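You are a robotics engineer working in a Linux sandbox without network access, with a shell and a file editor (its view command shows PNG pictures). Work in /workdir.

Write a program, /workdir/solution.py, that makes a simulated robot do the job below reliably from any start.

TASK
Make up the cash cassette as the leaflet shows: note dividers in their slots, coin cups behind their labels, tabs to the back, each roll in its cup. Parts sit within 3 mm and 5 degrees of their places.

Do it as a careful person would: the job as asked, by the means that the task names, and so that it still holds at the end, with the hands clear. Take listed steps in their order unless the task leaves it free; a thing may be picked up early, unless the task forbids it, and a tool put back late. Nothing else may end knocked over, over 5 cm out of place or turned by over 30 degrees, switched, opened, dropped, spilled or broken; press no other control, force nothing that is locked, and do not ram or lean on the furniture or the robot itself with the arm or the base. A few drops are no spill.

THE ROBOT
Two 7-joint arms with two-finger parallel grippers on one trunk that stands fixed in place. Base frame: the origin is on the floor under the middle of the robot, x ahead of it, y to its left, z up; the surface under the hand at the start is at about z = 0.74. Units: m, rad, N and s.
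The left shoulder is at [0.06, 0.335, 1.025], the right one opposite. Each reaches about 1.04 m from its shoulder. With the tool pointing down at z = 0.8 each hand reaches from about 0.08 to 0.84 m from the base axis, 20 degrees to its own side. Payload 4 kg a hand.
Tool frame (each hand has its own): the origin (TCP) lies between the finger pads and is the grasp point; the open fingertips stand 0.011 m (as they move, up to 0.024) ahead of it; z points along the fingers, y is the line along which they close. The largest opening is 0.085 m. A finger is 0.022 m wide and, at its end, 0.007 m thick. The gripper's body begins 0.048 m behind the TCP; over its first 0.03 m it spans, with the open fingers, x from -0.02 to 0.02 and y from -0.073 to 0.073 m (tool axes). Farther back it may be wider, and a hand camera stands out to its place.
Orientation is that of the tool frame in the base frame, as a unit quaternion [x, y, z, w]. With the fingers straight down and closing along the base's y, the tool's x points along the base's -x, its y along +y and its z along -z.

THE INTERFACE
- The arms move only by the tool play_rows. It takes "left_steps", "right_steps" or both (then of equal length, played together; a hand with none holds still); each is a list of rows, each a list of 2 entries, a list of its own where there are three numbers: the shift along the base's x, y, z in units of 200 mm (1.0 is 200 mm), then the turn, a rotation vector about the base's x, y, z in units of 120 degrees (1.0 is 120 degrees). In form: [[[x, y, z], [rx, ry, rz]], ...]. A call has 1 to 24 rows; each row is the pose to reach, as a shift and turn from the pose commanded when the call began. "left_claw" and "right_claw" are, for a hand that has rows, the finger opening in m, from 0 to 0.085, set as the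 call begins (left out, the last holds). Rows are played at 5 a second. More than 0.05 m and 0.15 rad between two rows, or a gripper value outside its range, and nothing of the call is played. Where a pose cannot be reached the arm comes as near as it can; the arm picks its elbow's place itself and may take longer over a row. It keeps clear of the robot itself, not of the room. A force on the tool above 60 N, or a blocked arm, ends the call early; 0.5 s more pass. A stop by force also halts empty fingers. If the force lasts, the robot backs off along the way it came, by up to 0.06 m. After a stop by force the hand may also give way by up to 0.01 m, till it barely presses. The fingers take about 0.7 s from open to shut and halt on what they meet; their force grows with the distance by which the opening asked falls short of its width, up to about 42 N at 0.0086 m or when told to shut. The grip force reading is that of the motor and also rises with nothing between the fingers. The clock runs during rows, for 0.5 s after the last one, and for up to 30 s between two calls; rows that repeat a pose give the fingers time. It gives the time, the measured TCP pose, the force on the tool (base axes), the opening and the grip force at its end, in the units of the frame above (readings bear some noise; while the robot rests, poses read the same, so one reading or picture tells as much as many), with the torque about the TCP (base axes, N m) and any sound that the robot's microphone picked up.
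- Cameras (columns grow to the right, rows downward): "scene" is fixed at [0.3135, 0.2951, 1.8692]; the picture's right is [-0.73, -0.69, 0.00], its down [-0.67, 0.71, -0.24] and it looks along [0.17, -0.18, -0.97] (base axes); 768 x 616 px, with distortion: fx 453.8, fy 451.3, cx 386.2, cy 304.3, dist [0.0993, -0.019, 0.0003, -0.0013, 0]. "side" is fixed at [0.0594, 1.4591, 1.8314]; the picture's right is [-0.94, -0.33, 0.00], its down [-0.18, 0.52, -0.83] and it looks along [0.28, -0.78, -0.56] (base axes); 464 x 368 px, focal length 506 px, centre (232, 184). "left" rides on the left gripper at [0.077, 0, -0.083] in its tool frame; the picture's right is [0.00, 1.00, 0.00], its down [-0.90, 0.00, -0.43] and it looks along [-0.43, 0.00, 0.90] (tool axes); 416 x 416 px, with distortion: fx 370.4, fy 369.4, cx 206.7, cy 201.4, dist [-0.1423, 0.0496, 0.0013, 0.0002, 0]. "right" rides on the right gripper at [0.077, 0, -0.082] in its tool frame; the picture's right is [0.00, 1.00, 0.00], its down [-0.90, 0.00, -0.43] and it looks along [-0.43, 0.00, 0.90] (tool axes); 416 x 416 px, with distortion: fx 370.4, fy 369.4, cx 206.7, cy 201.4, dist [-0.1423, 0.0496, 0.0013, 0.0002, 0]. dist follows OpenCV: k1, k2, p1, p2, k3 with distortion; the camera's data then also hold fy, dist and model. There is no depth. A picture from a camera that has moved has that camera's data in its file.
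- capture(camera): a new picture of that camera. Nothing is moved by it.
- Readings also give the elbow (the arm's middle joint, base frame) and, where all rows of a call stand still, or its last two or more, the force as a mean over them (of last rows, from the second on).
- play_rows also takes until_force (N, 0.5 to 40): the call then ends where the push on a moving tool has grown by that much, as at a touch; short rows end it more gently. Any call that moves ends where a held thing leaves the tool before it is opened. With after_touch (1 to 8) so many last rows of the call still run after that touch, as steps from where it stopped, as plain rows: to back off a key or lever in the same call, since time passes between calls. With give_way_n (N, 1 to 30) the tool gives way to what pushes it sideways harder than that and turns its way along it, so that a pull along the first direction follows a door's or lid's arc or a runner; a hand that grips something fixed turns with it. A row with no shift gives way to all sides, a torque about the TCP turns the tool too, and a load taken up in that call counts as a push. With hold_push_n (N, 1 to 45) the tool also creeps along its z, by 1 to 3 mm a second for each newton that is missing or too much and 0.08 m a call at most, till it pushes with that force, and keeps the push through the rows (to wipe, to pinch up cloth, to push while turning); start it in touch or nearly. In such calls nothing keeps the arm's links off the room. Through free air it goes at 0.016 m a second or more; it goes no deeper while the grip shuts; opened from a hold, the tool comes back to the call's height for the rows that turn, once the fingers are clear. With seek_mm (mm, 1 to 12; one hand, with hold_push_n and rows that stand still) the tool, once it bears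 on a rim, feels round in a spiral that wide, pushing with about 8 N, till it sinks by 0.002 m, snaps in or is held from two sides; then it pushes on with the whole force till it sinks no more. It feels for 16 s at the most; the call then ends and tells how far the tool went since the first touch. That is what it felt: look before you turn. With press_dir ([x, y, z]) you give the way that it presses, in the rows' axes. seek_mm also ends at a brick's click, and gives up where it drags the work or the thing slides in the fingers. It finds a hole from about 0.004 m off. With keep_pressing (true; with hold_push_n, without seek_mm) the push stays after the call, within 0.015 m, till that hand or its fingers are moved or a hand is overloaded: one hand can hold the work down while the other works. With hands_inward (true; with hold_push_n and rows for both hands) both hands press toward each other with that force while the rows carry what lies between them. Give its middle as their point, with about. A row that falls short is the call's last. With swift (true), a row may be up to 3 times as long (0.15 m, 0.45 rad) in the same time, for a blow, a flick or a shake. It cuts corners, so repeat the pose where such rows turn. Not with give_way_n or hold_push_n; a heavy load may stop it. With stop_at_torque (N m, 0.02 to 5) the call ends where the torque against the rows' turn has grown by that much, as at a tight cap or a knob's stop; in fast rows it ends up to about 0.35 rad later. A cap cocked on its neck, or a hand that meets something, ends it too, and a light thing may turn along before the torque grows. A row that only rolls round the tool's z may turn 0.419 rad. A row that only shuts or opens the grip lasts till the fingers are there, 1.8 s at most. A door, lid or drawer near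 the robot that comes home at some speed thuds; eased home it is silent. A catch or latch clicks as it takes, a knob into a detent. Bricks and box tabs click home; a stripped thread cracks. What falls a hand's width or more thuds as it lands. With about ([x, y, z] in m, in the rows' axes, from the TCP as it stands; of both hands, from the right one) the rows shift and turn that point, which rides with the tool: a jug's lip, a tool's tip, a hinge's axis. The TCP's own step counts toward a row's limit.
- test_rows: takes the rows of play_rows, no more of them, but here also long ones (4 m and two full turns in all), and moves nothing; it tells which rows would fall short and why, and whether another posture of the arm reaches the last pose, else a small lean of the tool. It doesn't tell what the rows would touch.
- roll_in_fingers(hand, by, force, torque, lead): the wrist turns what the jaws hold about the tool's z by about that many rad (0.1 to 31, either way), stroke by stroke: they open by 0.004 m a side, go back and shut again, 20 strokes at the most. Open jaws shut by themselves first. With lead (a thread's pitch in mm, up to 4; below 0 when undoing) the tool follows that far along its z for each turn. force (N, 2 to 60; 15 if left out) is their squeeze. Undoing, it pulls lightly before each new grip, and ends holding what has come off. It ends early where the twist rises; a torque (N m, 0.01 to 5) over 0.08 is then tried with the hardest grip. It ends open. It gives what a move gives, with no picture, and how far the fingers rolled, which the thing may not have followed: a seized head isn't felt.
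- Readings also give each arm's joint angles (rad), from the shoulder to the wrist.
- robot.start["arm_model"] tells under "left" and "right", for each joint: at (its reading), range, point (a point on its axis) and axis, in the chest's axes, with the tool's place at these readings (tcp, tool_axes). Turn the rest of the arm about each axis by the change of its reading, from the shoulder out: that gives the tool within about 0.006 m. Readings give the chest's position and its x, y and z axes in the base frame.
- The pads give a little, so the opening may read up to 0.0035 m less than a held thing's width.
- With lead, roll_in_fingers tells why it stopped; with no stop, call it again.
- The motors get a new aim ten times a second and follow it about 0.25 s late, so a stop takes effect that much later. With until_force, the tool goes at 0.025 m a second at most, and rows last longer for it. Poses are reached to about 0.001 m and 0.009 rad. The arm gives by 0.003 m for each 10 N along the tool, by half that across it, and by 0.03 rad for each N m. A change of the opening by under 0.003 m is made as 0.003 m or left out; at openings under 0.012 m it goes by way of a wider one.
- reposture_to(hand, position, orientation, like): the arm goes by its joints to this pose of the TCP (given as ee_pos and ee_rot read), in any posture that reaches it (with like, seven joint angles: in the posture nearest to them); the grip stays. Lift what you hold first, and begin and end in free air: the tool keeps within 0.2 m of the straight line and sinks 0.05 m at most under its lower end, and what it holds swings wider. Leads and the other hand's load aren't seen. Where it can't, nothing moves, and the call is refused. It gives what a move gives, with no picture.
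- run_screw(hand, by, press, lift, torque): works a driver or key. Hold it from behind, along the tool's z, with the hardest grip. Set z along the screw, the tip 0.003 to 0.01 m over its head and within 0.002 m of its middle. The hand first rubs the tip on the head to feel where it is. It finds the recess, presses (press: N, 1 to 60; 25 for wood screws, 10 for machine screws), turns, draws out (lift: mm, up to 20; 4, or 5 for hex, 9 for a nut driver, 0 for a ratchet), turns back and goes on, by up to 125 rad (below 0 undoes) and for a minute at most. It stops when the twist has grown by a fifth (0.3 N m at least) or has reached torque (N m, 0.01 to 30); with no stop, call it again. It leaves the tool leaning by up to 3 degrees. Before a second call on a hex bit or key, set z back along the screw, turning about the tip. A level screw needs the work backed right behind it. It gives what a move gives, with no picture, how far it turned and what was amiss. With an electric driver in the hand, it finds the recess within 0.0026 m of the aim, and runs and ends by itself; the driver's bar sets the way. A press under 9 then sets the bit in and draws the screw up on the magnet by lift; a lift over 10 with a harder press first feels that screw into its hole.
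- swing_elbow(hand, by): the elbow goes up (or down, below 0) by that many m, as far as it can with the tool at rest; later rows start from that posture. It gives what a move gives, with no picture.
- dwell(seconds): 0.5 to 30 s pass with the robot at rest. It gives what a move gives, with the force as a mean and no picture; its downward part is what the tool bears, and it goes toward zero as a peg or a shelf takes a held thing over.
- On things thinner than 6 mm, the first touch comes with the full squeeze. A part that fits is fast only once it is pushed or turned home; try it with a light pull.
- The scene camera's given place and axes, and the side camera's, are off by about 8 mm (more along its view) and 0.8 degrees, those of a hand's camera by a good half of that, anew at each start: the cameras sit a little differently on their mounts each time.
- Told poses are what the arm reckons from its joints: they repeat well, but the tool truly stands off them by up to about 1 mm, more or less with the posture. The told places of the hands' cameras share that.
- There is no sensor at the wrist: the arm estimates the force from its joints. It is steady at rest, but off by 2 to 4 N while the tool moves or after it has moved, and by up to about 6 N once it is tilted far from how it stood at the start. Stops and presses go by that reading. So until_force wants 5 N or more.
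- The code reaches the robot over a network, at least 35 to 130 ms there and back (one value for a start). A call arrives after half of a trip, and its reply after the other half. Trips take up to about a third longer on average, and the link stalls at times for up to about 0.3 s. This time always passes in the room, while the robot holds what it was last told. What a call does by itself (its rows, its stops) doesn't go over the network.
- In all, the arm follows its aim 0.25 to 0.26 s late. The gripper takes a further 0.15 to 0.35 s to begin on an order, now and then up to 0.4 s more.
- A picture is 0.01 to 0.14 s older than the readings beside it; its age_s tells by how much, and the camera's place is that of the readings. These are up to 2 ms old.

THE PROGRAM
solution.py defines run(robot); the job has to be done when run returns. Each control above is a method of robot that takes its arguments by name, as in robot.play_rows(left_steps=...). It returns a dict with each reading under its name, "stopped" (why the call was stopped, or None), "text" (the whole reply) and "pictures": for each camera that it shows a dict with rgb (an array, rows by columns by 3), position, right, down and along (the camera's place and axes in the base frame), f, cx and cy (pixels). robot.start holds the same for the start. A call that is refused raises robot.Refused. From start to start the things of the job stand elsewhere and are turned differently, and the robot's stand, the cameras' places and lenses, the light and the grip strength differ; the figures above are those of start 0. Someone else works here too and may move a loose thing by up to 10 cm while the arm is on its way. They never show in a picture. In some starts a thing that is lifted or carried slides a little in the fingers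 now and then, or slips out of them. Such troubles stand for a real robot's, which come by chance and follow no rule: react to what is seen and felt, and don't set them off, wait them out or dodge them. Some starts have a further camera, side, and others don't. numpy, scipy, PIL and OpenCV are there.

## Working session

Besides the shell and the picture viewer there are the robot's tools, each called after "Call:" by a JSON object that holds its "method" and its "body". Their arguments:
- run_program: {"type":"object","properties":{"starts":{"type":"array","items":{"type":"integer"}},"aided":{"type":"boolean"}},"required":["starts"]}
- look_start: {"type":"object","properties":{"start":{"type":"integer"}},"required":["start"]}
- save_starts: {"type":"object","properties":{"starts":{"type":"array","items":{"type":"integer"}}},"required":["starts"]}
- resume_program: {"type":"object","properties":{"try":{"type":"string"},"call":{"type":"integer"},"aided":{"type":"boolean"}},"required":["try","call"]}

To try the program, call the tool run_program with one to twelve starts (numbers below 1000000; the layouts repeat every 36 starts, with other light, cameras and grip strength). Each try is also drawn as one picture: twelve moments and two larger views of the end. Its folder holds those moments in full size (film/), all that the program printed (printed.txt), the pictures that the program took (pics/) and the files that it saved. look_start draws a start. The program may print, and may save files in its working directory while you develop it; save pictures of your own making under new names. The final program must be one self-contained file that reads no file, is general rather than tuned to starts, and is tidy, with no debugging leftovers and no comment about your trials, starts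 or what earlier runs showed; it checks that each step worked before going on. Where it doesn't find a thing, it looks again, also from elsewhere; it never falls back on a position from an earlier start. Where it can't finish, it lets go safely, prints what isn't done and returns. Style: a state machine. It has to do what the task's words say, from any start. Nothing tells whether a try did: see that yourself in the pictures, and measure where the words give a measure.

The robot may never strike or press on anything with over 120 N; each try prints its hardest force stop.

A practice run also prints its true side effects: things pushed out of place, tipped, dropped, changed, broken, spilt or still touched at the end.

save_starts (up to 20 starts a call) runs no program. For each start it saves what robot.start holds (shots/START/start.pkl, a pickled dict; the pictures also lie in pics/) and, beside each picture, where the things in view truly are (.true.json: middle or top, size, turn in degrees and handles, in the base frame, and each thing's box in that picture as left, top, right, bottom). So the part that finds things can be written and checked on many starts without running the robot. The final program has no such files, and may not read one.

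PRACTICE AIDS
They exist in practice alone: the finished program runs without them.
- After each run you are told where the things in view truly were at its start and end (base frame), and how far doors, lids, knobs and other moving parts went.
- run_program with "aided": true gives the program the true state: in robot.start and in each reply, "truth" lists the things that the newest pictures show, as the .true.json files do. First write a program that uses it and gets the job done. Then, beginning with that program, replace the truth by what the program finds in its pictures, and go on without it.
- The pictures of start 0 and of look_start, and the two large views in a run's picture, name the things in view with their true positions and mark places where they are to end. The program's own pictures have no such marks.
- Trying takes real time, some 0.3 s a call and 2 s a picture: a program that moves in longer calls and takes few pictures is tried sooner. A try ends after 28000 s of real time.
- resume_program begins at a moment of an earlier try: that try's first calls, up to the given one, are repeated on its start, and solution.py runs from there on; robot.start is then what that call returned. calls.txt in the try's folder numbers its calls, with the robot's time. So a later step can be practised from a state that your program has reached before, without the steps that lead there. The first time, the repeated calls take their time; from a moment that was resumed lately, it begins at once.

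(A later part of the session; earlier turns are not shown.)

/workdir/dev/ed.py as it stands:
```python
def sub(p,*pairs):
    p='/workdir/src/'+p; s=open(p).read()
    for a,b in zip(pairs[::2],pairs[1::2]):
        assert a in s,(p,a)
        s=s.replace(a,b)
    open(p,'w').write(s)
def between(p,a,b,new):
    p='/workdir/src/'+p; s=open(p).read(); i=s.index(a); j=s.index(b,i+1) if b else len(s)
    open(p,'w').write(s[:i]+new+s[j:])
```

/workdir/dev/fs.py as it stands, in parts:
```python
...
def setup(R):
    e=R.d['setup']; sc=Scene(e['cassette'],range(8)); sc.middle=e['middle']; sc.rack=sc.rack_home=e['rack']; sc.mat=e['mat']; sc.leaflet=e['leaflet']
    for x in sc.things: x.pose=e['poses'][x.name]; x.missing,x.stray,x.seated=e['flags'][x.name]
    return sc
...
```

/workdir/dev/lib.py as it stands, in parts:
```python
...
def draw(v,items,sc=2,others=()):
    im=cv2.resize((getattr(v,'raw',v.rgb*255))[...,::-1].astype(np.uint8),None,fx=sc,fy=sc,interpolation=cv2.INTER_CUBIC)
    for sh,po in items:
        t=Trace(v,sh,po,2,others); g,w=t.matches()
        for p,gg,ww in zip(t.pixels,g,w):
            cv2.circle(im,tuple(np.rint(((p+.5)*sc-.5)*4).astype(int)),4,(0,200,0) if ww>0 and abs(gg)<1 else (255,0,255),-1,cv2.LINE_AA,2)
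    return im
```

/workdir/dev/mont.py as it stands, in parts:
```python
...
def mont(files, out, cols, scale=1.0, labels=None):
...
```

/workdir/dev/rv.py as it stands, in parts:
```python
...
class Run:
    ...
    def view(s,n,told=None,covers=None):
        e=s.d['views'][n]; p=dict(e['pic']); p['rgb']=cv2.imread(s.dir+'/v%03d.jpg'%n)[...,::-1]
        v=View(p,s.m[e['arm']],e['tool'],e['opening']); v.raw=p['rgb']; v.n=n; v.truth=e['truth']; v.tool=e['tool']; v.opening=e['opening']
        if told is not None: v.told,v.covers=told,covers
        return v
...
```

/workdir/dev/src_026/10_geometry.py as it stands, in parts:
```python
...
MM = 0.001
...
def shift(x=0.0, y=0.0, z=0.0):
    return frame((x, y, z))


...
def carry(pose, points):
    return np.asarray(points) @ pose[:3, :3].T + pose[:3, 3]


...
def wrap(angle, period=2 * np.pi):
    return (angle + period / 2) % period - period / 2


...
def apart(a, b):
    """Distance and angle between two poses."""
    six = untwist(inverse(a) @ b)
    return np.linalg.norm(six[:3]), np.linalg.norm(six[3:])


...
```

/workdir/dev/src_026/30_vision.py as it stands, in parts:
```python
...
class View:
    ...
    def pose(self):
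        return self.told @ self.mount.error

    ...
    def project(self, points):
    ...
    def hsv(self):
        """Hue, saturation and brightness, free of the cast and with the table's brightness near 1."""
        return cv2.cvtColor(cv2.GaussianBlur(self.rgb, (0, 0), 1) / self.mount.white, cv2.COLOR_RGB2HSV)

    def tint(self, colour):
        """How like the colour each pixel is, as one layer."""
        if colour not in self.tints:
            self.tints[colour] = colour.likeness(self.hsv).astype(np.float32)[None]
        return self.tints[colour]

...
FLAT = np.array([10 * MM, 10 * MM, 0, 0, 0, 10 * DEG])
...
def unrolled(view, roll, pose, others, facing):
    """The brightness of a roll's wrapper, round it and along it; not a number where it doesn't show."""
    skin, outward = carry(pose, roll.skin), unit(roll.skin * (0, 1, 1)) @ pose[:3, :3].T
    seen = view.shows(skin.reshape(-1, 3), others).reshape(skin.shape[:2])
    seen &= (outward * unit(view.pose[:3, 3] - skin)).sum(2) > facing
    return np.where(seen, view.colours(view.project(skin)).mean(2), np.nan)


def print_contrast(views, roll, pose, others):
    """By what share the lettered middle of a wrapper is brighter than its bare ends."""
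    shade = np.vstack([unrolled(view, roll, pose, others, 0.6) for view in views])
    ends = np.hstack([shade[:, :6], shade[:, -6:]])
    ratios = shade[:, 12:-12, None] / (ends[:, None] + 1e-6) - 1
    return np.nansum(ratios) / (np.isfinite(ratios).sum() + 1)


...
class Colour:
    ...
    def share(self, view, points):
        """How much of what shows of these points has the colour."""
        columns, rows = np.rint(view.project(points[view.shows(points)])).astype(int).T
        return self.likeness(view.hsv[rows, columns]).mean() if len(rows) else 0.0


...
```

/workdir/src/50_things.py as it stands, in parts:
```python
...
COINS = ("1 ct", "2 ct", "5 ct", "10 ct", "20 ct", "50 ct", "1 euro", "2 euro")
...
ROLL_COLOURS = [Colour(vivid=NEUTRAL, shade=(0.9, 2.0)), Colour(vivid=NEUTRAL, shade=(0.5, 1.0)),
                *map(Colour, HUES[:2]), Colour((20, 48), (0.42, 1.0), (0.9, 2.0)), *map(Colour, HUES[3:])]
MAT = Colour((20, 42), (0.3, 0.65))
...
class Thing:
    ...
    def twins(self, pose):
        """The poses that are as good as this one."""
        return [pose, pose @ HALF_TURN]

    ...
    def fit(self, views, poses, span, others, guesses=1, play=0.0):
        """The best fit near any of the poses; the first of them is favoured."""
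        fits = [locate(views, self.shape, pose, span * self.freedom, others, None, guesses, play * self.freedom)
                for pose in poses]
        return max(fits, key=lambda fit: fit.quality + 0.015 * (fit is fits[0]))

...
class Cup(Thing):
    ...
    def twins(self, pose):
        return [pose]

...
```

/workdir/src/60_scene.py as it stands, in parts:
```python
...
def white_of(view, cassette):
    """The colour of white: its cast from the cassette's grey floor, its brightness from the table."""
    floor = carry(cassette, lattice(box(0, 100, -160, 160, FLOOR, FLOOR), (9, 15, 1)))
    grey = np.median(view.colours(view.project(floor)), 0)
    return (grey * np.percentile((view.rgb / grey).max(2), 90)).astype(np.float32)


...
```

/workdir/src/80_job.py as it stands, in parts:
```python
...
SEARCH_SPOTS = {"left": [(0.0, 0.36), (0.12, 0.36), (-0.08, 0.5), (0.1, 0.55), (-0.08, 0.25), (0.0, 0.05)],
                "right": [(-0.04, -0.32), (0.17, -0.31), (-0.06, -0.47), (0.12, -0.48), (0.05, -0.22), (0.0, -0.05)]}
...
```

View /workdir/view/a.png

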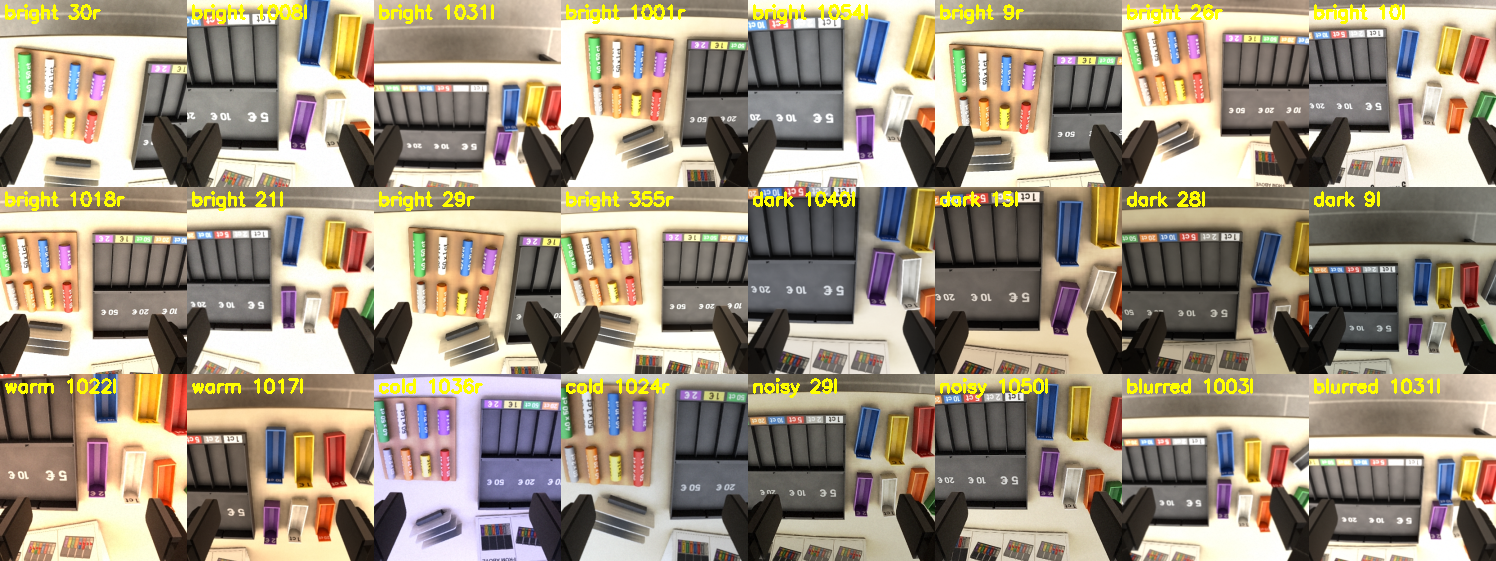

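```bash
cd /workdir/dev && cat > ds.py <<'E'
from fs import *
from multiprocessing import Pool
def runs():
    best={}
    for run in sorted(glob.glob('../runs/0*')):
        if int(run.split('/')[-1][:3])<14: continue
        try:
            R=Run(run.split('/')[-1])
            if R.d.get('setup'): best[int(run.split('start')[1])]=run.split('/')[-1]
        except Exception as e: pass
    return [v for k,v in sorted(best.items())]
def gained(R,n,g):
    e=R.d['views'][n]; p=dict(e['pic']); p['rgb']=np.clip(cv2.imread(R.dir+'/v%03d.jpg'%n)[...,::-1]*np.asarray(g,float),0,255).astype(np.uint8)
    v=View(p,R.m[e['arm']],e['tool'],e['opening']); v.raw=p['rgb']; v.n=n; return v
def prep(name,g):
    R=Run(name); sc=setup(R); first={}
    for h in('left','right'):
        n=[k for k,v in R.d['views'].items() if v['arm']==h and k>2]
        R.m[h].white=white_of(gained(R,n[0],g),sc.cassette)
        spot=carry(sc.middle,(*SEARCH_SPOTS[h][0],.02)); first[h]=next(k for k in n[6:] if np.linalg.norm(R.view(k).project(spot)-208)<25)
    if name=='029_start355':
        a,b=sc.things[15],sc.things[17]; a.pose=b.pose.copy(); a.pose[:3,3]=(.6425,-.4142,.761); b.pose=shift(.0105,.0495)@b.pose
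    return R,sc,first
E
cat > t.py <<'E'
from ds import *
def job(a):
    name,g=a; R,sc,first=prep(name,g); o=[]
    for i,t in enumerate(sc.things[11:]):
        f=[f for f in R.d['fits'] or [] if f['name']==t.name and f['state']=='find']
        for k,n in enumerate([first['right']]+[x['views'][0][0] for x in f[:1] if x['q']>.7 and apart(x['pose'],t.pose)[0]<.005]):
            v=gained(R,n,g); fit=t.fit([v],[t.pose],FLAT*.3,[]); px=np.rint(v.project(carry(fit.pose,t.shape.core))).astype(int).clip(0,415); h=v.hsv[px[:,1],px[:,0]]
            h[:,0]=wrap(h[:,0]-120,360)+120
            beside = np.array(list(itertools.product((-20, 0, 20), (-22, 22), [-8]))) * MM
            o.append((g,k,i,fit.quality,*np.median(h,0),print_contrast([v],t.shape,t.twins(fit.pose)[0],()),MAT.share(v,carry(fit.pose,beside)),*[c.share(v,carry(fit.pose,t.shape.core)) for c in ROLL_COLOURS]))
    return o
D=np.array(sum(Pool(2).map(job,[(r,g) for r in runs() for g in (1,1.15)]),[])); np.save('/tmp/D.npy',D)
for g in (1,1.15):
  print('gain',g)
  for i in range(8):
    d=D[(D[:,0]==g)&(D[:,2]==i)]; P=lambda c,f='%.2f':'/'.join(f%x for x in np.percentile(d[:,c],[0,3,50,97,100]))
    print(COINS[i],len(d),'q',P(3)[:14],'h',P(4,'%.0f'),'s',P(5),'v',P(6),'ink',P(7),'mat',P(8)[:9],'own',P(9+i)[:14],'other',{COINS[j]:round(float(d[:,9+j].max()),1) for j in range(8) if j!=i and d[:,9+j].max()>.45})
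E
OMP_NUM_THREADS=1 python3 t.py | sed 's/0\././g'
```

```text
gain 1
1 ct 170 q .64/.67/.89 h -31/29/199/231/244 s .00/.01/.05/.11/.16 v .86/.93/1.05/1.22/1.28 ink -.17/-.16/-.13/-.10/.03 mat 1.00/1.00 own .62/.73/.86 other {'2 ct': 1.0}
2 ct 170 q .71/.78/.86 h -5/24/191/223/230 s .00/.01/.02/.04/.08 v .44/.74/.86/1.00/1.07 ink -.06/.05/.09/.12/.14 mat .01/1.00 own .47/.86/1.00 other {'1 ct': 1.0}
5 ct 170 q .91/.93/.99 h 3/3/4/4/5 s .48/.56/.67/.73/.74 v .88/.91/.99/1.12/1.22 ink .14/.15/.19/.24/.26 mat 1.00/1.00 own .93/.95/1.00 other {}
10 ct 170 q .88/.89/.99 h 209/213/216/217/218 s .58/.61/.65/.69/.70 v .78/.83/.96/1.09/1.17 ink .07/.08/.11/.15/.16 mat 1.00/1.00 own 1.00/1.00/1.00 other {}
20 ct 169 q .83/.90/1.00 h 26/26/29/39/53 s .29/.47/.64/.77/.83 v .90/.94/1.05/1.19/1.41 ink .05/.05/.08/.11/.12 mat 1.00/1.00 own .25/.95/1.00 other {'1 euro': 1.0}
50 ct 170 q .94/.95/.99 h 125/126/126/127/128 s .48/.50/.52/.54/.55 v .69/.72/.83/.97/1.02 ink .09/.10/.16/.21/.24 mat 1.00/1.00 own .87/.90/.96 other {}
1 euro 169 q .65/.78/.95 h 52/53/58/68/74 s .21/.37/.57/.72/.79 v .90/.97/1.05/1.19/1.33 ink -.07/-.07/-.05/-.03/-.03 mat 1.00/1.00 own .18/.74/1.00 other {'1 ct': .8, '2 ct': .8, '20 ct': .5}
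2 euro 168 q .91/.95/.98 h 276/277/278/283/288 s .43/.46/.50/.52/.54 v .70/.76/.90/1.00/1.13 ink .02/.03/.05/.08/.09 mat 1.00/1.00 own 1.00/1.00/1.00 other {}
gain 1.15
1 ct 170 q .64/.72/.91 h -47/-12/208/242/250 s .00/.01/.06/.17/.19 v .93/.95/1.02/1.19/1.28 ink -.17/-.16/-.12/-.06/.02 mat .92/1.00 own .70/.74/.86 other {'2 ct': 1.0}
2 ct 170 q .71/.78/.87 h -39/18/191/228/232 s .00/.01/.02/.08/.11 v .48/.77/.90/1.02/1.07 ink -.06/.02/.08/.12/.14 mat .00/1.00 own .50/.93/1.00 other {'1 ct': 1.0}
5 ct 170 q .88/.93/.99 h 3/3/4/5/7 s .41/.51/.64/.72/.74 v .85/.89/.99/1.09/1.22 ink .15/.15/.19/.24/.25 mat 1.00/1.00 own .92/.95/.99 other {}
10 ct 170 q .88/.88/.99 h 203/207/216/217/217 s .52/.57/.65/.69/.70 v .78/.86/.98/1.09/1.17 ink .07/.07/.11/.15/.16 mat 1.00/1.00 own .94/1.00/1.00 other {}
20 ct 169 q .79/.90/.99 h 27/27/35/51/71 s .23/.41/.60/.75/.83 v .85/.92/1.00/1.10/1.41 ink .05/.06/.09/.11/.12 mat 1.00/1.00 own .02/.55/1.00 other {'1 ct': .7, '2 ct': .7, '1 euro': 1.0}
50 ct 170 q .92/.95/.99 h 125/126/126/128/130 s .40/.48/.52/.54/.55 v .71/.75/.87/.99/1.02 ink .08/.09/.15/.21/.24 mat 1.00/1.00 own .85/.87/.96 other {}
1 euro 169 q .65/.78/.95 h 52/55/62/71/90 s .11/.30/.54/.70/.76 v .93/.95/1.00/1.14/1.33 ink -.07/-.06/-.04/-.02/-.02 mat .79/1.00 own .01/.51/1.00 other {'1 ct': 1.0, '2 ct': 1.0, '20 ct': .5}
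2 euro 168 q .92/.93/.98 h -58/276/279/290/293 s .35/.40/.50/.53/.53 v .74/.79/.93/1.02/1.12 ink .02/.02/.05/.08/.08 mat 1.00/1.00 own .98/1.00/1.00 other {}
```

```bash
cd /workdir/dev && python3 - <<'E'
from ed import *
sub('30_vision.py','''        return cv2.cvtColor(cv2.GaussianBlur(self.rgb, (0, 0), 1) / self.mount.white, cv2.COLOR_RGB2HSV)
''','''        rgb = cv2.GaussianBlur(self.rgb, (0, 0), 1) / self.mount.white
        evenly_clipped = np.minimum(rgb, 1 / self.mount.white.max())
        return np.dstack([cv2.cvtColor(evenly_clipped, cv2.COLOR_RGB2HSV)[..., :2], rgb.max(2)])
''')
E
cat > t.py <<'E'
from ds import *
import warnings; warnings.simplefilter('ignore')
def job(a):
    name,g=a; R,sc,first=prep(name,g); o=[]
    for i,t in enumerate(sc.things[3:]):
        f=[f for f in R.d['fits'] or [] if f['name']==t.name and f['state']=='find']
        if t.pose is None: continue
        for k,n in enumerate([first[t.hand]]*(i>7)+[x['views'][0][0] for x in f[:1] if x['q']>.7 and apart(x['pose'],t.pose)[0]<.005]):
            v=gained(R,n,g); fit=t.fit([v],[t.pose],FLAT*.3,[]); px=np.rint(v.project(carry(fit.pose,t.shape.core))).astype(int).clip(0,415); h=v.hsv[px[:,1],px[:,0]]
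            h[:,0]=wrap(h[:,0]-140,360)+140; d=c=0
            if i>7:
                sh=unrolled(v,t.shape,t.twins(fit.pose)[0],(),.6); ends=np.hstack([sh[:, :6], sh[:, -6:]]); ra=sh[:, 12:-12, None] / (ends[:, None] + 1e-6) - 1
                d=np.nanpercentile(ra,6); c=np.nanmean(ra)
                if g==1 and (c<-.01)!=(i in(8,14)): print(name,t.name,n,c); continue
            o.append((g,k,i,fit.quality,*np.median(h,0),d,c,t.tint([v],fit.pose)))
    return o
D=np.array(sum(Pool(2).map(job,[(r,g) for r in runs() for g in (1,1.2)]),[]))
for g in (1,1.2):
  print('gain',g)
  for i in (0,1,2,4,6,8,9,12,14,15):
    d=D[(D[:,0]==g)&(D[:,2]==i)]; P=lambda c,f='%.2f':'/'.join(f%x for x in np.percentile(d[:,c],[0,3,50,97,100]))
    print(COINS[i%8],'cup' if i<8 else 'roll',len(d),'q',P(3)[:14],'h',P(4,'%.0f'),'s',P(5),'v',P(6),*(('dark',P(7),'mean',P(8)) if i>7 else ()),'own',P(9)[:14])
E
OMP_NUM_THREADS=1 python3 t.py | sed 's/0\././g'
```

```text
014_start30 1 ct roll 18 .03011984
014_start30 2 ct roll 18 -.060400918
021_start115 1 ct roll 110 .015823988
gain 1
1 ct cup 64 q .64/.76/.95 h 41/41/48/73/83 s .03/.05/.08/.10/.11 v .70/.73/.86/.98/1.01 own .71/.76/.91
2 ct cup 68 q .88/.93/.98 h 83/97/161/189/213 s .01/.01/.01/.02/.02 v .32/.37/.42/.50/.51 own .94/.96/.98
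5 ct cup 67 q .89/.92/1.00 h 2/2/3/3/3 s .79/.79/.82/.84/.85 v .49/.54/.63/.74/.78 own 1.00/1.00/1.00
20 ct cup 68 q .85/.86/1.00 h 18/18/19/20/20 s .89/.90/.92/.93/.94 v .67/.75/.85/.98/1.00 own .99/1.00/1.00
1 euro cup 58 q .93/.94/.99 h 44/44/45/47/47 s .85/.87/.89/.91/.92 v .64/.69/.82/.93/.95 own 1.00/1.00/1.00
1 ct roll 168 q .64/.67/.89 h -3/34/180/230/300 s .00/.01/.02/.07/.08 v .86/.93/1.05/1.22/1.28 dark -.75/-.67/-.48/-.34/-.28 mean -.17/-.16/-.13/-.10/-.08 own .62/.73/.86
2 ct roll 169 q .71/.78/.86 h 4/29/190/226/300 s .00/.01/.02/.04/.07 v .71/.74/.86/1.00/1.07 dark -.09/-.08/-.03/-.01/-.00 mean .03/.06/.09/.12/.14 own .50/.89/1.00
20 ct roll 169 q .83/.90/1.00 h 26/26/30/39/53 s .29/.47/.64/.77/.83 v .90/.94/1.05/1.19/1.41 dark -.09/-.08/-.03/-.02/-.01 mean .05/.05/.08/.11/.12 own .25/.92/1.00
1 euro roll 169 q .65/.78/.95 h 52/53/58/63/70 s .17/.36/.57/.72/.78 v .90/.97/1.05/1.19/1.33 dark -.41/-.39/-.30/-.22/-.18 mean -.07/-.07/-.05/-.03/-.03 own .15/.75/1.00
2 euro roll 168 q .91/.95/.98 h 276/277/278/284/299 s .36/.45/.50/.52/.54 v .70/.76/.90/1.00/1.13 dark -.09/-.08/-.03/-.01/-.01 mean .02/.03/.05/.08/.09 own 1.00/1.00/1.00
gain 1.2
1 ct cup 64 q .44/.46/.72 h 0/0/47/56/84 s .00/.00/.08/.10/.11 v .75/.76/.92/1.01/1.02 own .80/.85/.96
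2 ct cup 68 q .88/.91/.98 h 82/94/156/193/214 s .01/.01/.01/.02/.03 v .35/.37/.45/.54/.59 own .77/.91/.98
5 ct cup 67 q .89/.90/1.00 h 2/2/3/3/3 s .79/.80/.82/.84/.85 v .54/.56/.67/.83/.88 own 1.00/1.00/1.00
20 ct cup 68 q .79/.80/.97 h 18/18/19/23/24 s .89/.89/.91/.93/.94 v .78/.79/.90/.99/.99 own .99/1.00/1.00
1 euro cup 58 q .77/.85/.95 h 44/45/45/51/52 s .84/.86/.89/.91/.92 v .67/.74/.88/.99/.99 own 1.00/1.00/1.00
1 ct roll 170 q .67/.73/.92 h -4/26/180/248/300 s .00/.00/.01/.04/.05 v .93/.95/1.00/1.18/1.28 dark -.75/-.65/-.42/-.24/-.00 mean -.17/-.15/-.11/-.05/.01 own .71/.74/.86
2 ct roll 170 q .71/.78/.87 h 0/30/180/226/300 s .00/.00/.01/.03/.04 v .50/.79/.92/1.02/1.07 dark -.21/-.08/-.03/-.00/-.00 mean -.06/.01/.07/.11/.13 own .49/.84/1.00
20 ct roll 169 q .78/.87/.97 h 27/29/38/57/60 s .17/.38/.58/.74/.81 v .85/.90/.98/1.08/1.38 dark -.09/-.08/-.03/-.02/-.01 mean .05/.06/.09/.11/.12 own .00/.22/1.00
1 euro roll 169 q .63/.80/.95 h 55/59/60/60/67 s .01/.23/.50/.69/.74 v .90/.95/1.00/1.13/1.33 dark -.39/-.37/-.27/-.15/-.10 mean -.07/-.06/-.04/-.02/-.01 own .01/.38/1.00
2 euro roll 168 q .91/.95/.98 h 276/277/280/300/300 s .24/.35/.49/.52/.54 v .75/.79/.95/1.04/1.13 dark -.09/-.08/-.02/-.01/-.00 mean .01/.02/.05/.08/.08 own .38/.99/1.00
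```

```bash
cd /workdir/dev && cat > t.py <<'E'
from ds import *
R=Run('021_start115'); f=R.fit(110); ims=[draw(R.view(110),[(f[2].shape,f[0]['pose'])],1.2)]
R=Run('014_start30'); ims+=[draw(R.view(18),[],1.2)]
R=Run([r for r in runs() if r.endswith('t227')][0]); n=[f for f in R.d['fits'] if f['name']=='1 ct cup'][0]['views'][0][0]; ims+=[draw(R.view(n),[],1.2)]
mont(ims,'/workdir/view/a.png',3,1)
E
OMP_NUM_THREADS=1 python3 t.py; X='anchor|fingers' W=120 ./lg 021_start115 '^1 CT ROLL' '^2 CT ROLL' | head
```

```text
1 CT ROLL try 1 #287 t606
 fit v110 q0.72 s1.00 tint0.95 d [2.6 -0.5 0. 0. 0. 0.1] 
 plan>GRASP #290 r w17 tip[0 0 -4] z[0. 0. -1.] cost7.9
 carry>ALIGN #298 F[1.3 0.6 -0.2] w16.5 TWISTED [0.9 1. 0.1 0.9 -0.1 1.2 -0.8]
 fit v113 q0.75 s0.64 tint0.48 d [3.1 -0.4 1.3 -0. -0.6 0.5] 
 fit v115 q0.82 s0.64 tint0.68 d [0. -0. 0.1 -0. 0.3 -0.2] 
 lower>CHECK #308 F[0.5 -0.2 1.5] w26.0 TWISTED [0.9 1. 0.1 0.8 -0.1 1.3 -0.8]
 fit v117 q0.79 s0.83 tint0.32 d [0.6 0.5 0.6 -0. -0.2 0.] 
 check>CHOOSE #310 off 0.0 mm 0.2 degTraceback (most recent call last):
  File "/workdir/dev/t.py", line 4, in <module>
    R=Run([r for r in runs() if r.endswith('t227')][0]); n=[f for f in R.d['fits'] if f['name']=='1 ct cup'][0]['views'][0][0]; ims+=[draw(R.view(n),[],1.2)]
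                                                           ~~~~~~~~~~~~~~~~~~~~~~~~~~~~~~~~~~~~~~~~~~~~~~~~~^^^
IndexError: list index out of range
```

View /workdir/view/a.png

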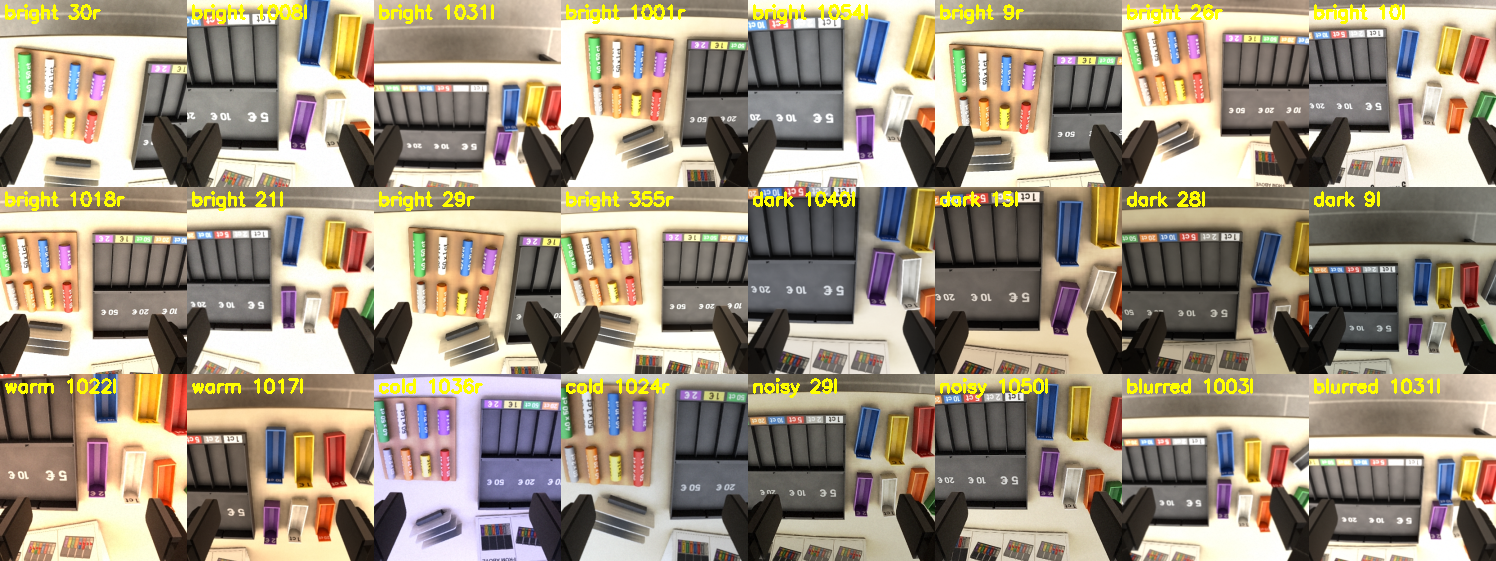

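```bash
cd /workdir/dev && sed -i "s/t227/t329/" t.py && OMP_NUM_THREADS=1 python3 t.py
```

```text
(no output)
```

View /workdir/view/a.png

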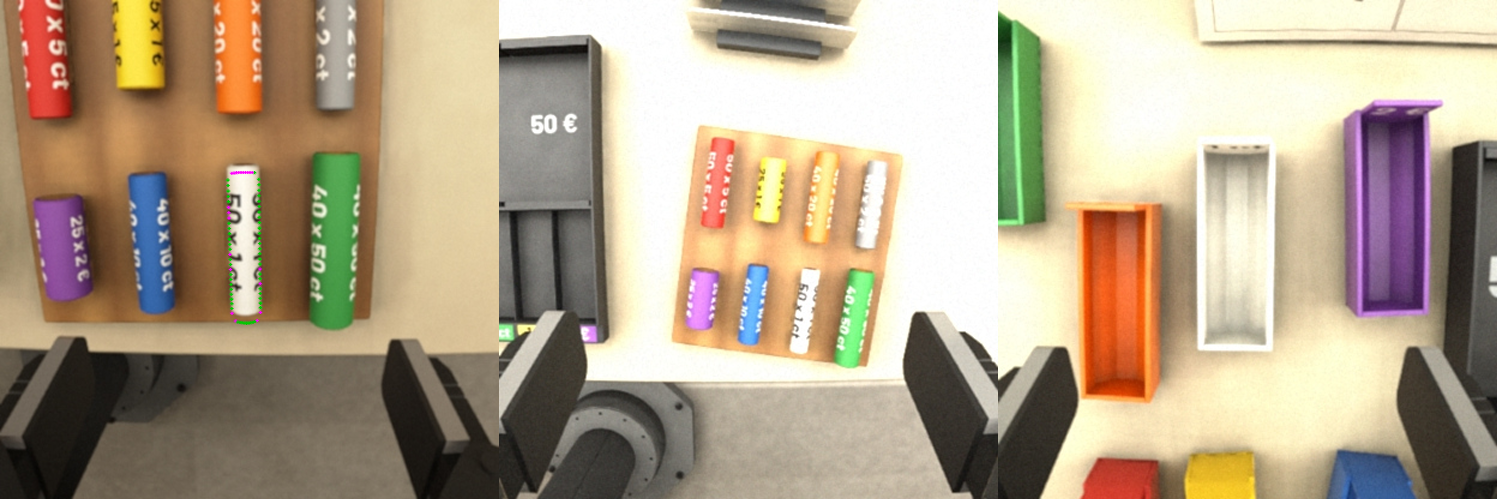

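```bash
cd /workdir && ls src dev && wc -l src/* && cat dev/build.sh
```

```text
dev:
ba.py
base.py
body.py
build.sh
cal.pkl
cal.py
cal2.pkl
ck.py
col.py
dbg.py
det.py
drop.py
dropc.py
dropd.py
ds.py
e.py
ed.py
eg.py
expo.py
fs.py
geo.py
geo2.py
hook.py
lay.pkl
lay.py
leaf.py
lg
lib.py
mg.py
mkres.py
mont.py
noplan.py
orth2.py
ortho.py
reg.py
res.py
rs.py
rv.py
shallow.py
sim.py
sim2.py
src_015
src_017
src_020
src_026
t.py
t2.py
tri.py
why.py
x.py

src:
10_geometry.py
20_shapes.py
30_vision.py
40_arm.py
50_things.py
60_scene.py
70_planning.py
80_job.py
   137 src/10_geometry.py
   162 src/20_shapes.py
   417 src/30_vision.py
   156 src/40_arm.py
   287 src/50_things.py
   297 src/60_scene.py
   373 src/70_planning.py
   502 src/80_job.py
  2331 total
#!/bin/bash
cd /workdir; cat src/[0-9]*.py > solution.py
if [ "$1" != final ]; then python3 - "$1" <<'PY'
import sys
h=open('/workdir/dev/hook.py').read()
open('/workdir/solution.py','a').write(h.replace('#EXTRA',open(sys.argv[1]).read() if sys.argv[1] else ''))
PY
fi
python3 -c "import runpy; runpy.run_path('/workdir/solution.py')" && wc -l solution.py
```

```bash
cd /workdir && cat src/10* src/20*
```

```text
import itertools
from dataclasses import dataclass, replace
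from enum import Enum, auto
from functools import cached_property

import cv2
import numpy as np
from scipy.optimize import least_squares, linear_sum_assignment, minimize
from scipy.spatial.transform import Rotation

MM = 0.001
DEG = np.pi / 180
TABLE = 0.74
UP = np.array([0.0, 0.0, 1.0])


# ---------------------------------------------------------------- poses (4 x 4 matrices)

def frame(position=(0, 0, 0), axes=np.eye(3)):
    pose = np.eye(4)
    pose[:3, :3], pose[:3, 3] = axes, position
    return pose


def shift(x=0.0, y=0.0, z=0.0):
    return frame((x, y, z))


def turn(x=0.0, y=0.0, z=0.0):
    return frame(axes=Rotation.from_rotvec((x, y, z)).as_matrix())


def twist(six):
    """The pose made of a shift and a rotation vector."""
    return shift(*six[:3]) @ turn(*six[3:])


def untwist(pose):
    return np.r_[pose[:3, 3], Rotation.from_matrix(pose[:3, :3]).as_rotvec()]


def inverse(pose):
    return np.linalg.inv(pose)


def carry(pose, points):
    return np.asarray(points) @ pose[:3, :3].T + pose[:3, 3]


def heading(pose):
    return np.arctan2(pose[1, 0], pose[0, 0])


def wrap(angle, period=2 * np.pi):
    return (angle + period / 2) % period - period / 2


def unit(vectors):
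    return vectors / np.maximum(np.linalg.norm(vectors, axis=-1, keepdims=True), 1e-12)


def apart(a, b):
    """Distance and angle between two poses."""
    six = untwist(inverse(a) @ b)
    return np.linalg.norm(six[:3]), np.linalg.norm(six[3:])


def near(a, b, distance, angle):
    return np.all(np.less(apart(a, b), (distance, angle)))


def distinct(poses, count, distance, angle):
    """The first so many of the poses that aren't near an earlier one."""
    chosen = []
    for pose in poses:
        if len(chosen) == count:
            break
        if not any(near(pose, other, distance, angle) for other in chosen):
            chosen.append(pose)
    return chosen


def box(x0, x1, y0, y1, z0, z1):
    """A box, given in mm, as its low and its high corner in m."""
    return np.sort(np.array([[x0, y0, z0], [x1, y1, z1]]) * MM, axis=0)


def corners(solid):
    return np.array(list(itertools.product(*solid.T)))


def inside(points, boxes, margin=0.0):
    points = np.asarray(points)[:, None]
    return ((points > boxes[:, 0] - margin) & (points < boxes[:, 1] + margin)).all(2).any(1)


def hidden(points, eye, boxes, margin=0.0):
    """Which of the points have one of the boxes between them and the eye."""
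    way = eye - points
    way = np.where(np.abs(way) < 1e-9, 1e-9, way)[:, None]
    low = (boxes[:, 0] - margin - points[:, None]) / way
    high = (boxes[:, 1] + margin - points[:, None]) / way
    enter = np.maximum(np.minimum(low, high).max(2), 0)
    leave = np.minimum(np.maximum(low, high).min(2), 1)
    return (enter < leave).any(1)


def raised(pose, height):
    return shift(z=height) @ pose


def lean(pose):
    """The rotation vector by which the pose's z leans from the upright."""
    return unit(np.cross(UP, pose[:3, 2])) * np.arccos(np.clip(pose[2, 2], -1, 1))


def levelled(pose):
    return frame(pose[:3, 3]) @ turn(*-lean(pose)) @ frame(axes=pose[:3, :3])


class Bulk:
    """Sets of boxes, each set at its pose."""

    def __init__(self, parts):
        self.middles = np.vstack([carry(pose, boxes.mean(1)) for boxes, pose in parts])
        self.halves = np.vstack([np.ptp(boxes, axis=1) / 2 for boxes, _ in parts])
        self.axes = np.vstack([np.tile(pose[:3, :3].T, (len(boxes), 1, 1)) for boxes, pose in parts])

    def room(self, boxes, pose, sweep=np.zeros(3), enough=10 * MM):
        """The least gap to the boxes as they move from the pose by the sweep; below 0 they collide."""
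        axes, halves = pose[:3, :3].T, np.ptp(boxes, axis=1) / 2
        between = self.middles[:, None] - carry(pose, boxes.mean(1)) - sweep / 2
        crossed = np.cross(self.axes[:, :, None], axes).reshape(-1, 9, 3)
        normals = np.concatenate([self.axes, np.broadcast_to(axes, self.axes.shape), unit(crossed + 1e-9)], 1)
        reach = (np.abs(normals @ self.axes.transpose(0, 2, 1)) @ self.halves[:, :, None]
                 + np.abs(normals @ axes.T) @ halves.T + np.abs(normals @ sweep)[:, :, None] / 2)
        return min((np.abs(normals @ between.transpose(0, 2, 1)) - reach).max(1).min(), enough)


# ---------------------------------------------------------------- the shapes of the things

@dataclass
class Edges:
    """Points on edges, the way each edge runs and, where known, the way to its brighter side."""
    points: np.ndarray
    along: np.ndarray
    brighter: np.ndarray

    def __getitem__(self, keep):
        return Edges(self.points[keep], self.along[keep], self.brighter[keep])


def dotted(start, end, spacing, trim=1.5 * MM):
    length = np.linalg.norm(end - start)
    trim = min(trim, length / 4)
    count = max(int(np.ceil((length - 2 * trim) / spacing)), min(int(length / MM), 4))
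    at = trim + (np.arange(count) + 0.5) / count * (length - 2 * trim)
    return start + np.outer(at / length, end - start)


def lattice(solid, counts):
    axes = [np.linspace(low, high, count + 2)[1:-1] for low, high, count in zip(*solid, counts)]
    return np.array(list(itertools.product(*axes)))


class Solid:
    """A thing made of boxes, with bright rectangles printed on its top faces."""

    def __init__(self, boxes, prints=(), spacing=4 * MM, trim=1.5 * MM, lying_edges_only=False):
        self.boxes = np.array(boxes)
        self.bounds = np.array([self.boxes[:, 0].min(0), self.boxes[:, 1].max(0)])
        self.body = np.minimum(self.bounds, (np.inf, np.inf, np.median(self.boxes[:, 1, 2])))  # without a tab
        rows = []
        for solid in self.boxes:
            for start, end, first, second in self._box_edges(solid):
                if lying_edges_only and not second[2]:
                    continue
                for point in dotted(start, end, spacing, trim):
                    beside = [point + (first - second) * 2e-4, point + (second - first) * 2e-4]
                    if not inside(beside, self.boxes).any():
                        rows.append((point, unit(end - start), first, second, np.zeros(3)))
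        for patch in prints:
            for start, end, first, second in self._box_edges(patch):
                if second[2] > 0:
                    rows += [(point, unit(end - start), UP, UP, -first)
                             for point in dotted(start, end, spacing)]
        self.points, self.along, self.first, self.second, self.ink = np.swapaxes(rows, 0, 1)
        self.core = lattice(self.bounds, (7, 3, 1))
        self.core[:, 2] = np.median(self.boxes[:, :, 2].mean(1))

    @staticmethod
    def _box_edges(solid):
        for (a, b), i, j in itertools.product(((0, 1), (0, 2), (1, 2)), (0, 1), (0, 1)):
            ends = solid.copy()
            ends[:, a], ends[:, b] = solid[i, a], solid[j, b]
            yield ends[0], ends[1], np.eye(3)[a] * (2 * i - 1), np.eye(3)[b] * (2 * j - 1)

    def edges(self, eye, up, every=1):
        """The edges that show from the eye; of two faces, the one turned upward is the brighter."""
        sight = unit(eye - self.points)
        first, second = (self.first * sight).sum(1), (self.second * sight).sum(1)
        crease = (np.minimum(first, second) > 0.02) & ~self.ink.any(1)
        lit = (self.first - self.second) @ up
        toward = (self.first - self.second) * np.sign(lit)[:, None]
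        shows = np.flatnonzero((np.maximum(first, second) > 0) & ~(crease & (np.abs(lit) < 0.3)))[::every]
        shows = shows[~hidden((self.points + (self.first + self.second) * 1e-4)[shows], eye, self.boxes)]
        return Edges(self.points, self.along, np.where(crease[:, None], toward, self.ink))[shows]


class Plate(Solid):
    """An upright sheet whose upper corners are rounded."""

    def __init__(self, solid, radius):
        super().__init__([solid], spacing=3 * MM, trim=0.0)
        hubs = np.clip(self.points, solid[0] + (radius, 0, 0), solid[1] - (radius, 0, radius))
        out = unit(self.points - hubs)
        bent = np.abs(out[:, 0] * out[:, 2]) > 0
        self.points[bent] = (hubs + out * radius)[bent]
        for normals in (self.first, self.second):
            rim = bent & (normals[:, 1] == 0)
            normals[rim] = out[rim]
        self.along[bent] = np.cross(self.first, self.second)[bent]
        self.core = lattice(solid * (1, 1, 1.9), (7, 1, 3))  # its faces mirror, but its upper rim is always bright


class Cylinder:
    """A roll, lying along its own x."""

    def __init__(self, diameter, length):
        self.radius, self.length = diameter * MM / 2, length * MM
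        self.bounds = self.body = np.outer([-1, 1], [self.length / 2, self.radius, self.radius])
        self.boxes = self.bounds[None]
        self.core = lattice(self.bounds * [1.15, 1, 1], (7, 3, 1))
        self.skin = (self.radius * self._spokes(np.arange(-120, 121, 6) * DEG + np.pi / 2)[:, None]
                     + np.outer(np.arange(4 - length / 2, length / 2 - 4, 0.75), (MM, 0, 0)))

    @staticmethod
    def _spokes(angles):
        return np.c_[np.zeros(len(angles)), np.cos(angles), np.sin(angles)]

    def edges(self, eye, up, every=1):
        """Its outline from the eye, and that of the coin that shows in the wrapper's end."""
        axis = np.array([1.0, 0.0, 0.0])
        end = axis * self.length / 2
        facing = np.arctan2(eye[2], eye[1])
        half = np.arccos(min(self.radius / np.hypot(eye[1], eye[2]), 1))
        points, along = [], []
        for side in (-1, 1):
            flank = self.radius * self._spokes([facing + side * half])[0]
            points.append(dotted(flank - end, flank + end, 3 * MM))
            along.append(np.tile(axis, (len(points[-1]), 1)))
            middle = facing + np.pi * (side * eye[0] > self.length / 2)
            spokes = self._spokes(middle + np.arcsin(np.linspace(-0.8, 0.8, 11)))
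            points.append(side * end + spokes * (self.radius - 0.6 * MM))
            along.append(np.cross(axis, spokes))
            if unit(eye - side * end)[0] * side > 0.2:
                spokes = self._spokes(np.arange(16) * np.pi / 8)
                points.append(side * end + spokes * (self.radius - 2.3 * MM))
                along.append(np.cross(axis, spokes))
        points = np.vstack(points)
        return Edges(points, np.vstack(along), np.zeros_like(points))[::every]


# The cassette's x runs from its middle to its back, its y to its left; z = 0 is the table.
BAY_SIDES = (3.5 - np.arange(8)) * 44
SLOT_SIDES = (88, 0, -88)
BAY_MIDDLE, SLOT_MIDDLE = -71, 67.15
FLOOR, RIB, LEDGE, WALL = 7, 21.4, 22.7, 34.2
LABELS = [box(-147, -130.8, y - 19.15, y + 19.15, LEDGE, LEDGE) for y in BAY_SIDES]
COMB = [(-177.5, -91.75), (-84.25, -3.75), (3.75, 84.25), (91.75, 177.5)]
BAY_FLOORS = [box(-126.8, -15.3, y - 20.4, y + 20.4, FLOOR + 0.5, FLOOR + 0.5) for y in BAY_SIDES]
CASSETTE_FLOOR = box(-128.7, 145.3, -177.5, 177.5, 0, FLOOR)
CASSETTE = Solid(
    [box(-149, -128.7, -180, 180, 0, LEDGE), CASSETTE_FLOOR,
     box(-128.7, 148.7, -180, -177.5, 3, WALL), box(-128.7, 148.7, 177.5, 180, 3, WALL),
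     box(-13.6, -10.9, -177.5, 177.5, FLOOR, WALL), box(145.3, 148.7, -177.5, 177.5, 0, WALL)]
    + [box(x0, x1, y0, y1, FLOOR, WALL) for x0, x1 in ((-10.9, -5.9), (139.7, 145.3)) for y0, y1 in COMB]
    + [box(-128.7, -13.6, y - 0.65, y + 0.65, FLOOR, RIB) for y in BAY_SIDES[1:] + 22],
    prints=LABELS + BAY_FLOORS, spacing=5 * MM, lying_edges_only=True)

# A cup's x points to its tab.
RIM, TAB = 30, 54
CUP = Solid([box(-55, 55, -20, -17.1, 1.8, RIM), box(-55, 55, 17.1, 20, 1.8, RIM),
             box(-55, -52.2, -17.1, 17.1, 0, RIM), box(52.3, 55, -17.1, 17.1, 0, TAB),
             box(-52.2, 52.3, -17.1, 17.1, 0, 3)], spacing=3 * MM)
DIVIDER = Plate(box(-77.4, 77.4, -1.45, 1.45, -24, 24), 6.5 * MM)
RACK = Solid([box(-50, 50, y0, y1, 0, 18.4) for y0, y1 in ((-48, -34), (-30, -2), (2, 30), (34, 48))])
RACK_SLOTS = [shift(0, y * MM, 29 * MM) for y in (-32, 0, 32)]
SLOT_PLAY = shift(z=-17 * MM) @ turn(x=4 * DEG) @ shift(z=17 * MM)
ROLLS = [Cylinder(*size) for size in ((16.7, 84), (19.2, 84), (21.7, 84), (20.2, 77.7),
                                      (22.7, 86.1), (24.7, 95.7), (23.7, 58.8), (26.2, 55.5))]

# The leaflet leans back on a stand. Its z runs up the sheet; it shows eight dark drawings on white paper.
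LEAFLET = np.array([box(-6, 170, -216, 216, 0, 311)])
LEAFLET_LEAN = 30 * DEG
DRAWINGS = np.vstack([lattice(box(0, 0, y - 52, y + 52, z - 26, z + 26), (1, 5, 3))
                      for y in (-150, -50, 50, 150) for z in (68, 192)])
PAPER = np.vstack([lattice(box(0, 0, -215, 215, z, z), (1, 30, 1)) for z in (20, 114, 152, 238)]
                  + [lattice(box(0, 0, y, y, 20, 260), (1, 1, 16)) for y in (-205, -100, 0, 100, 205)])
```

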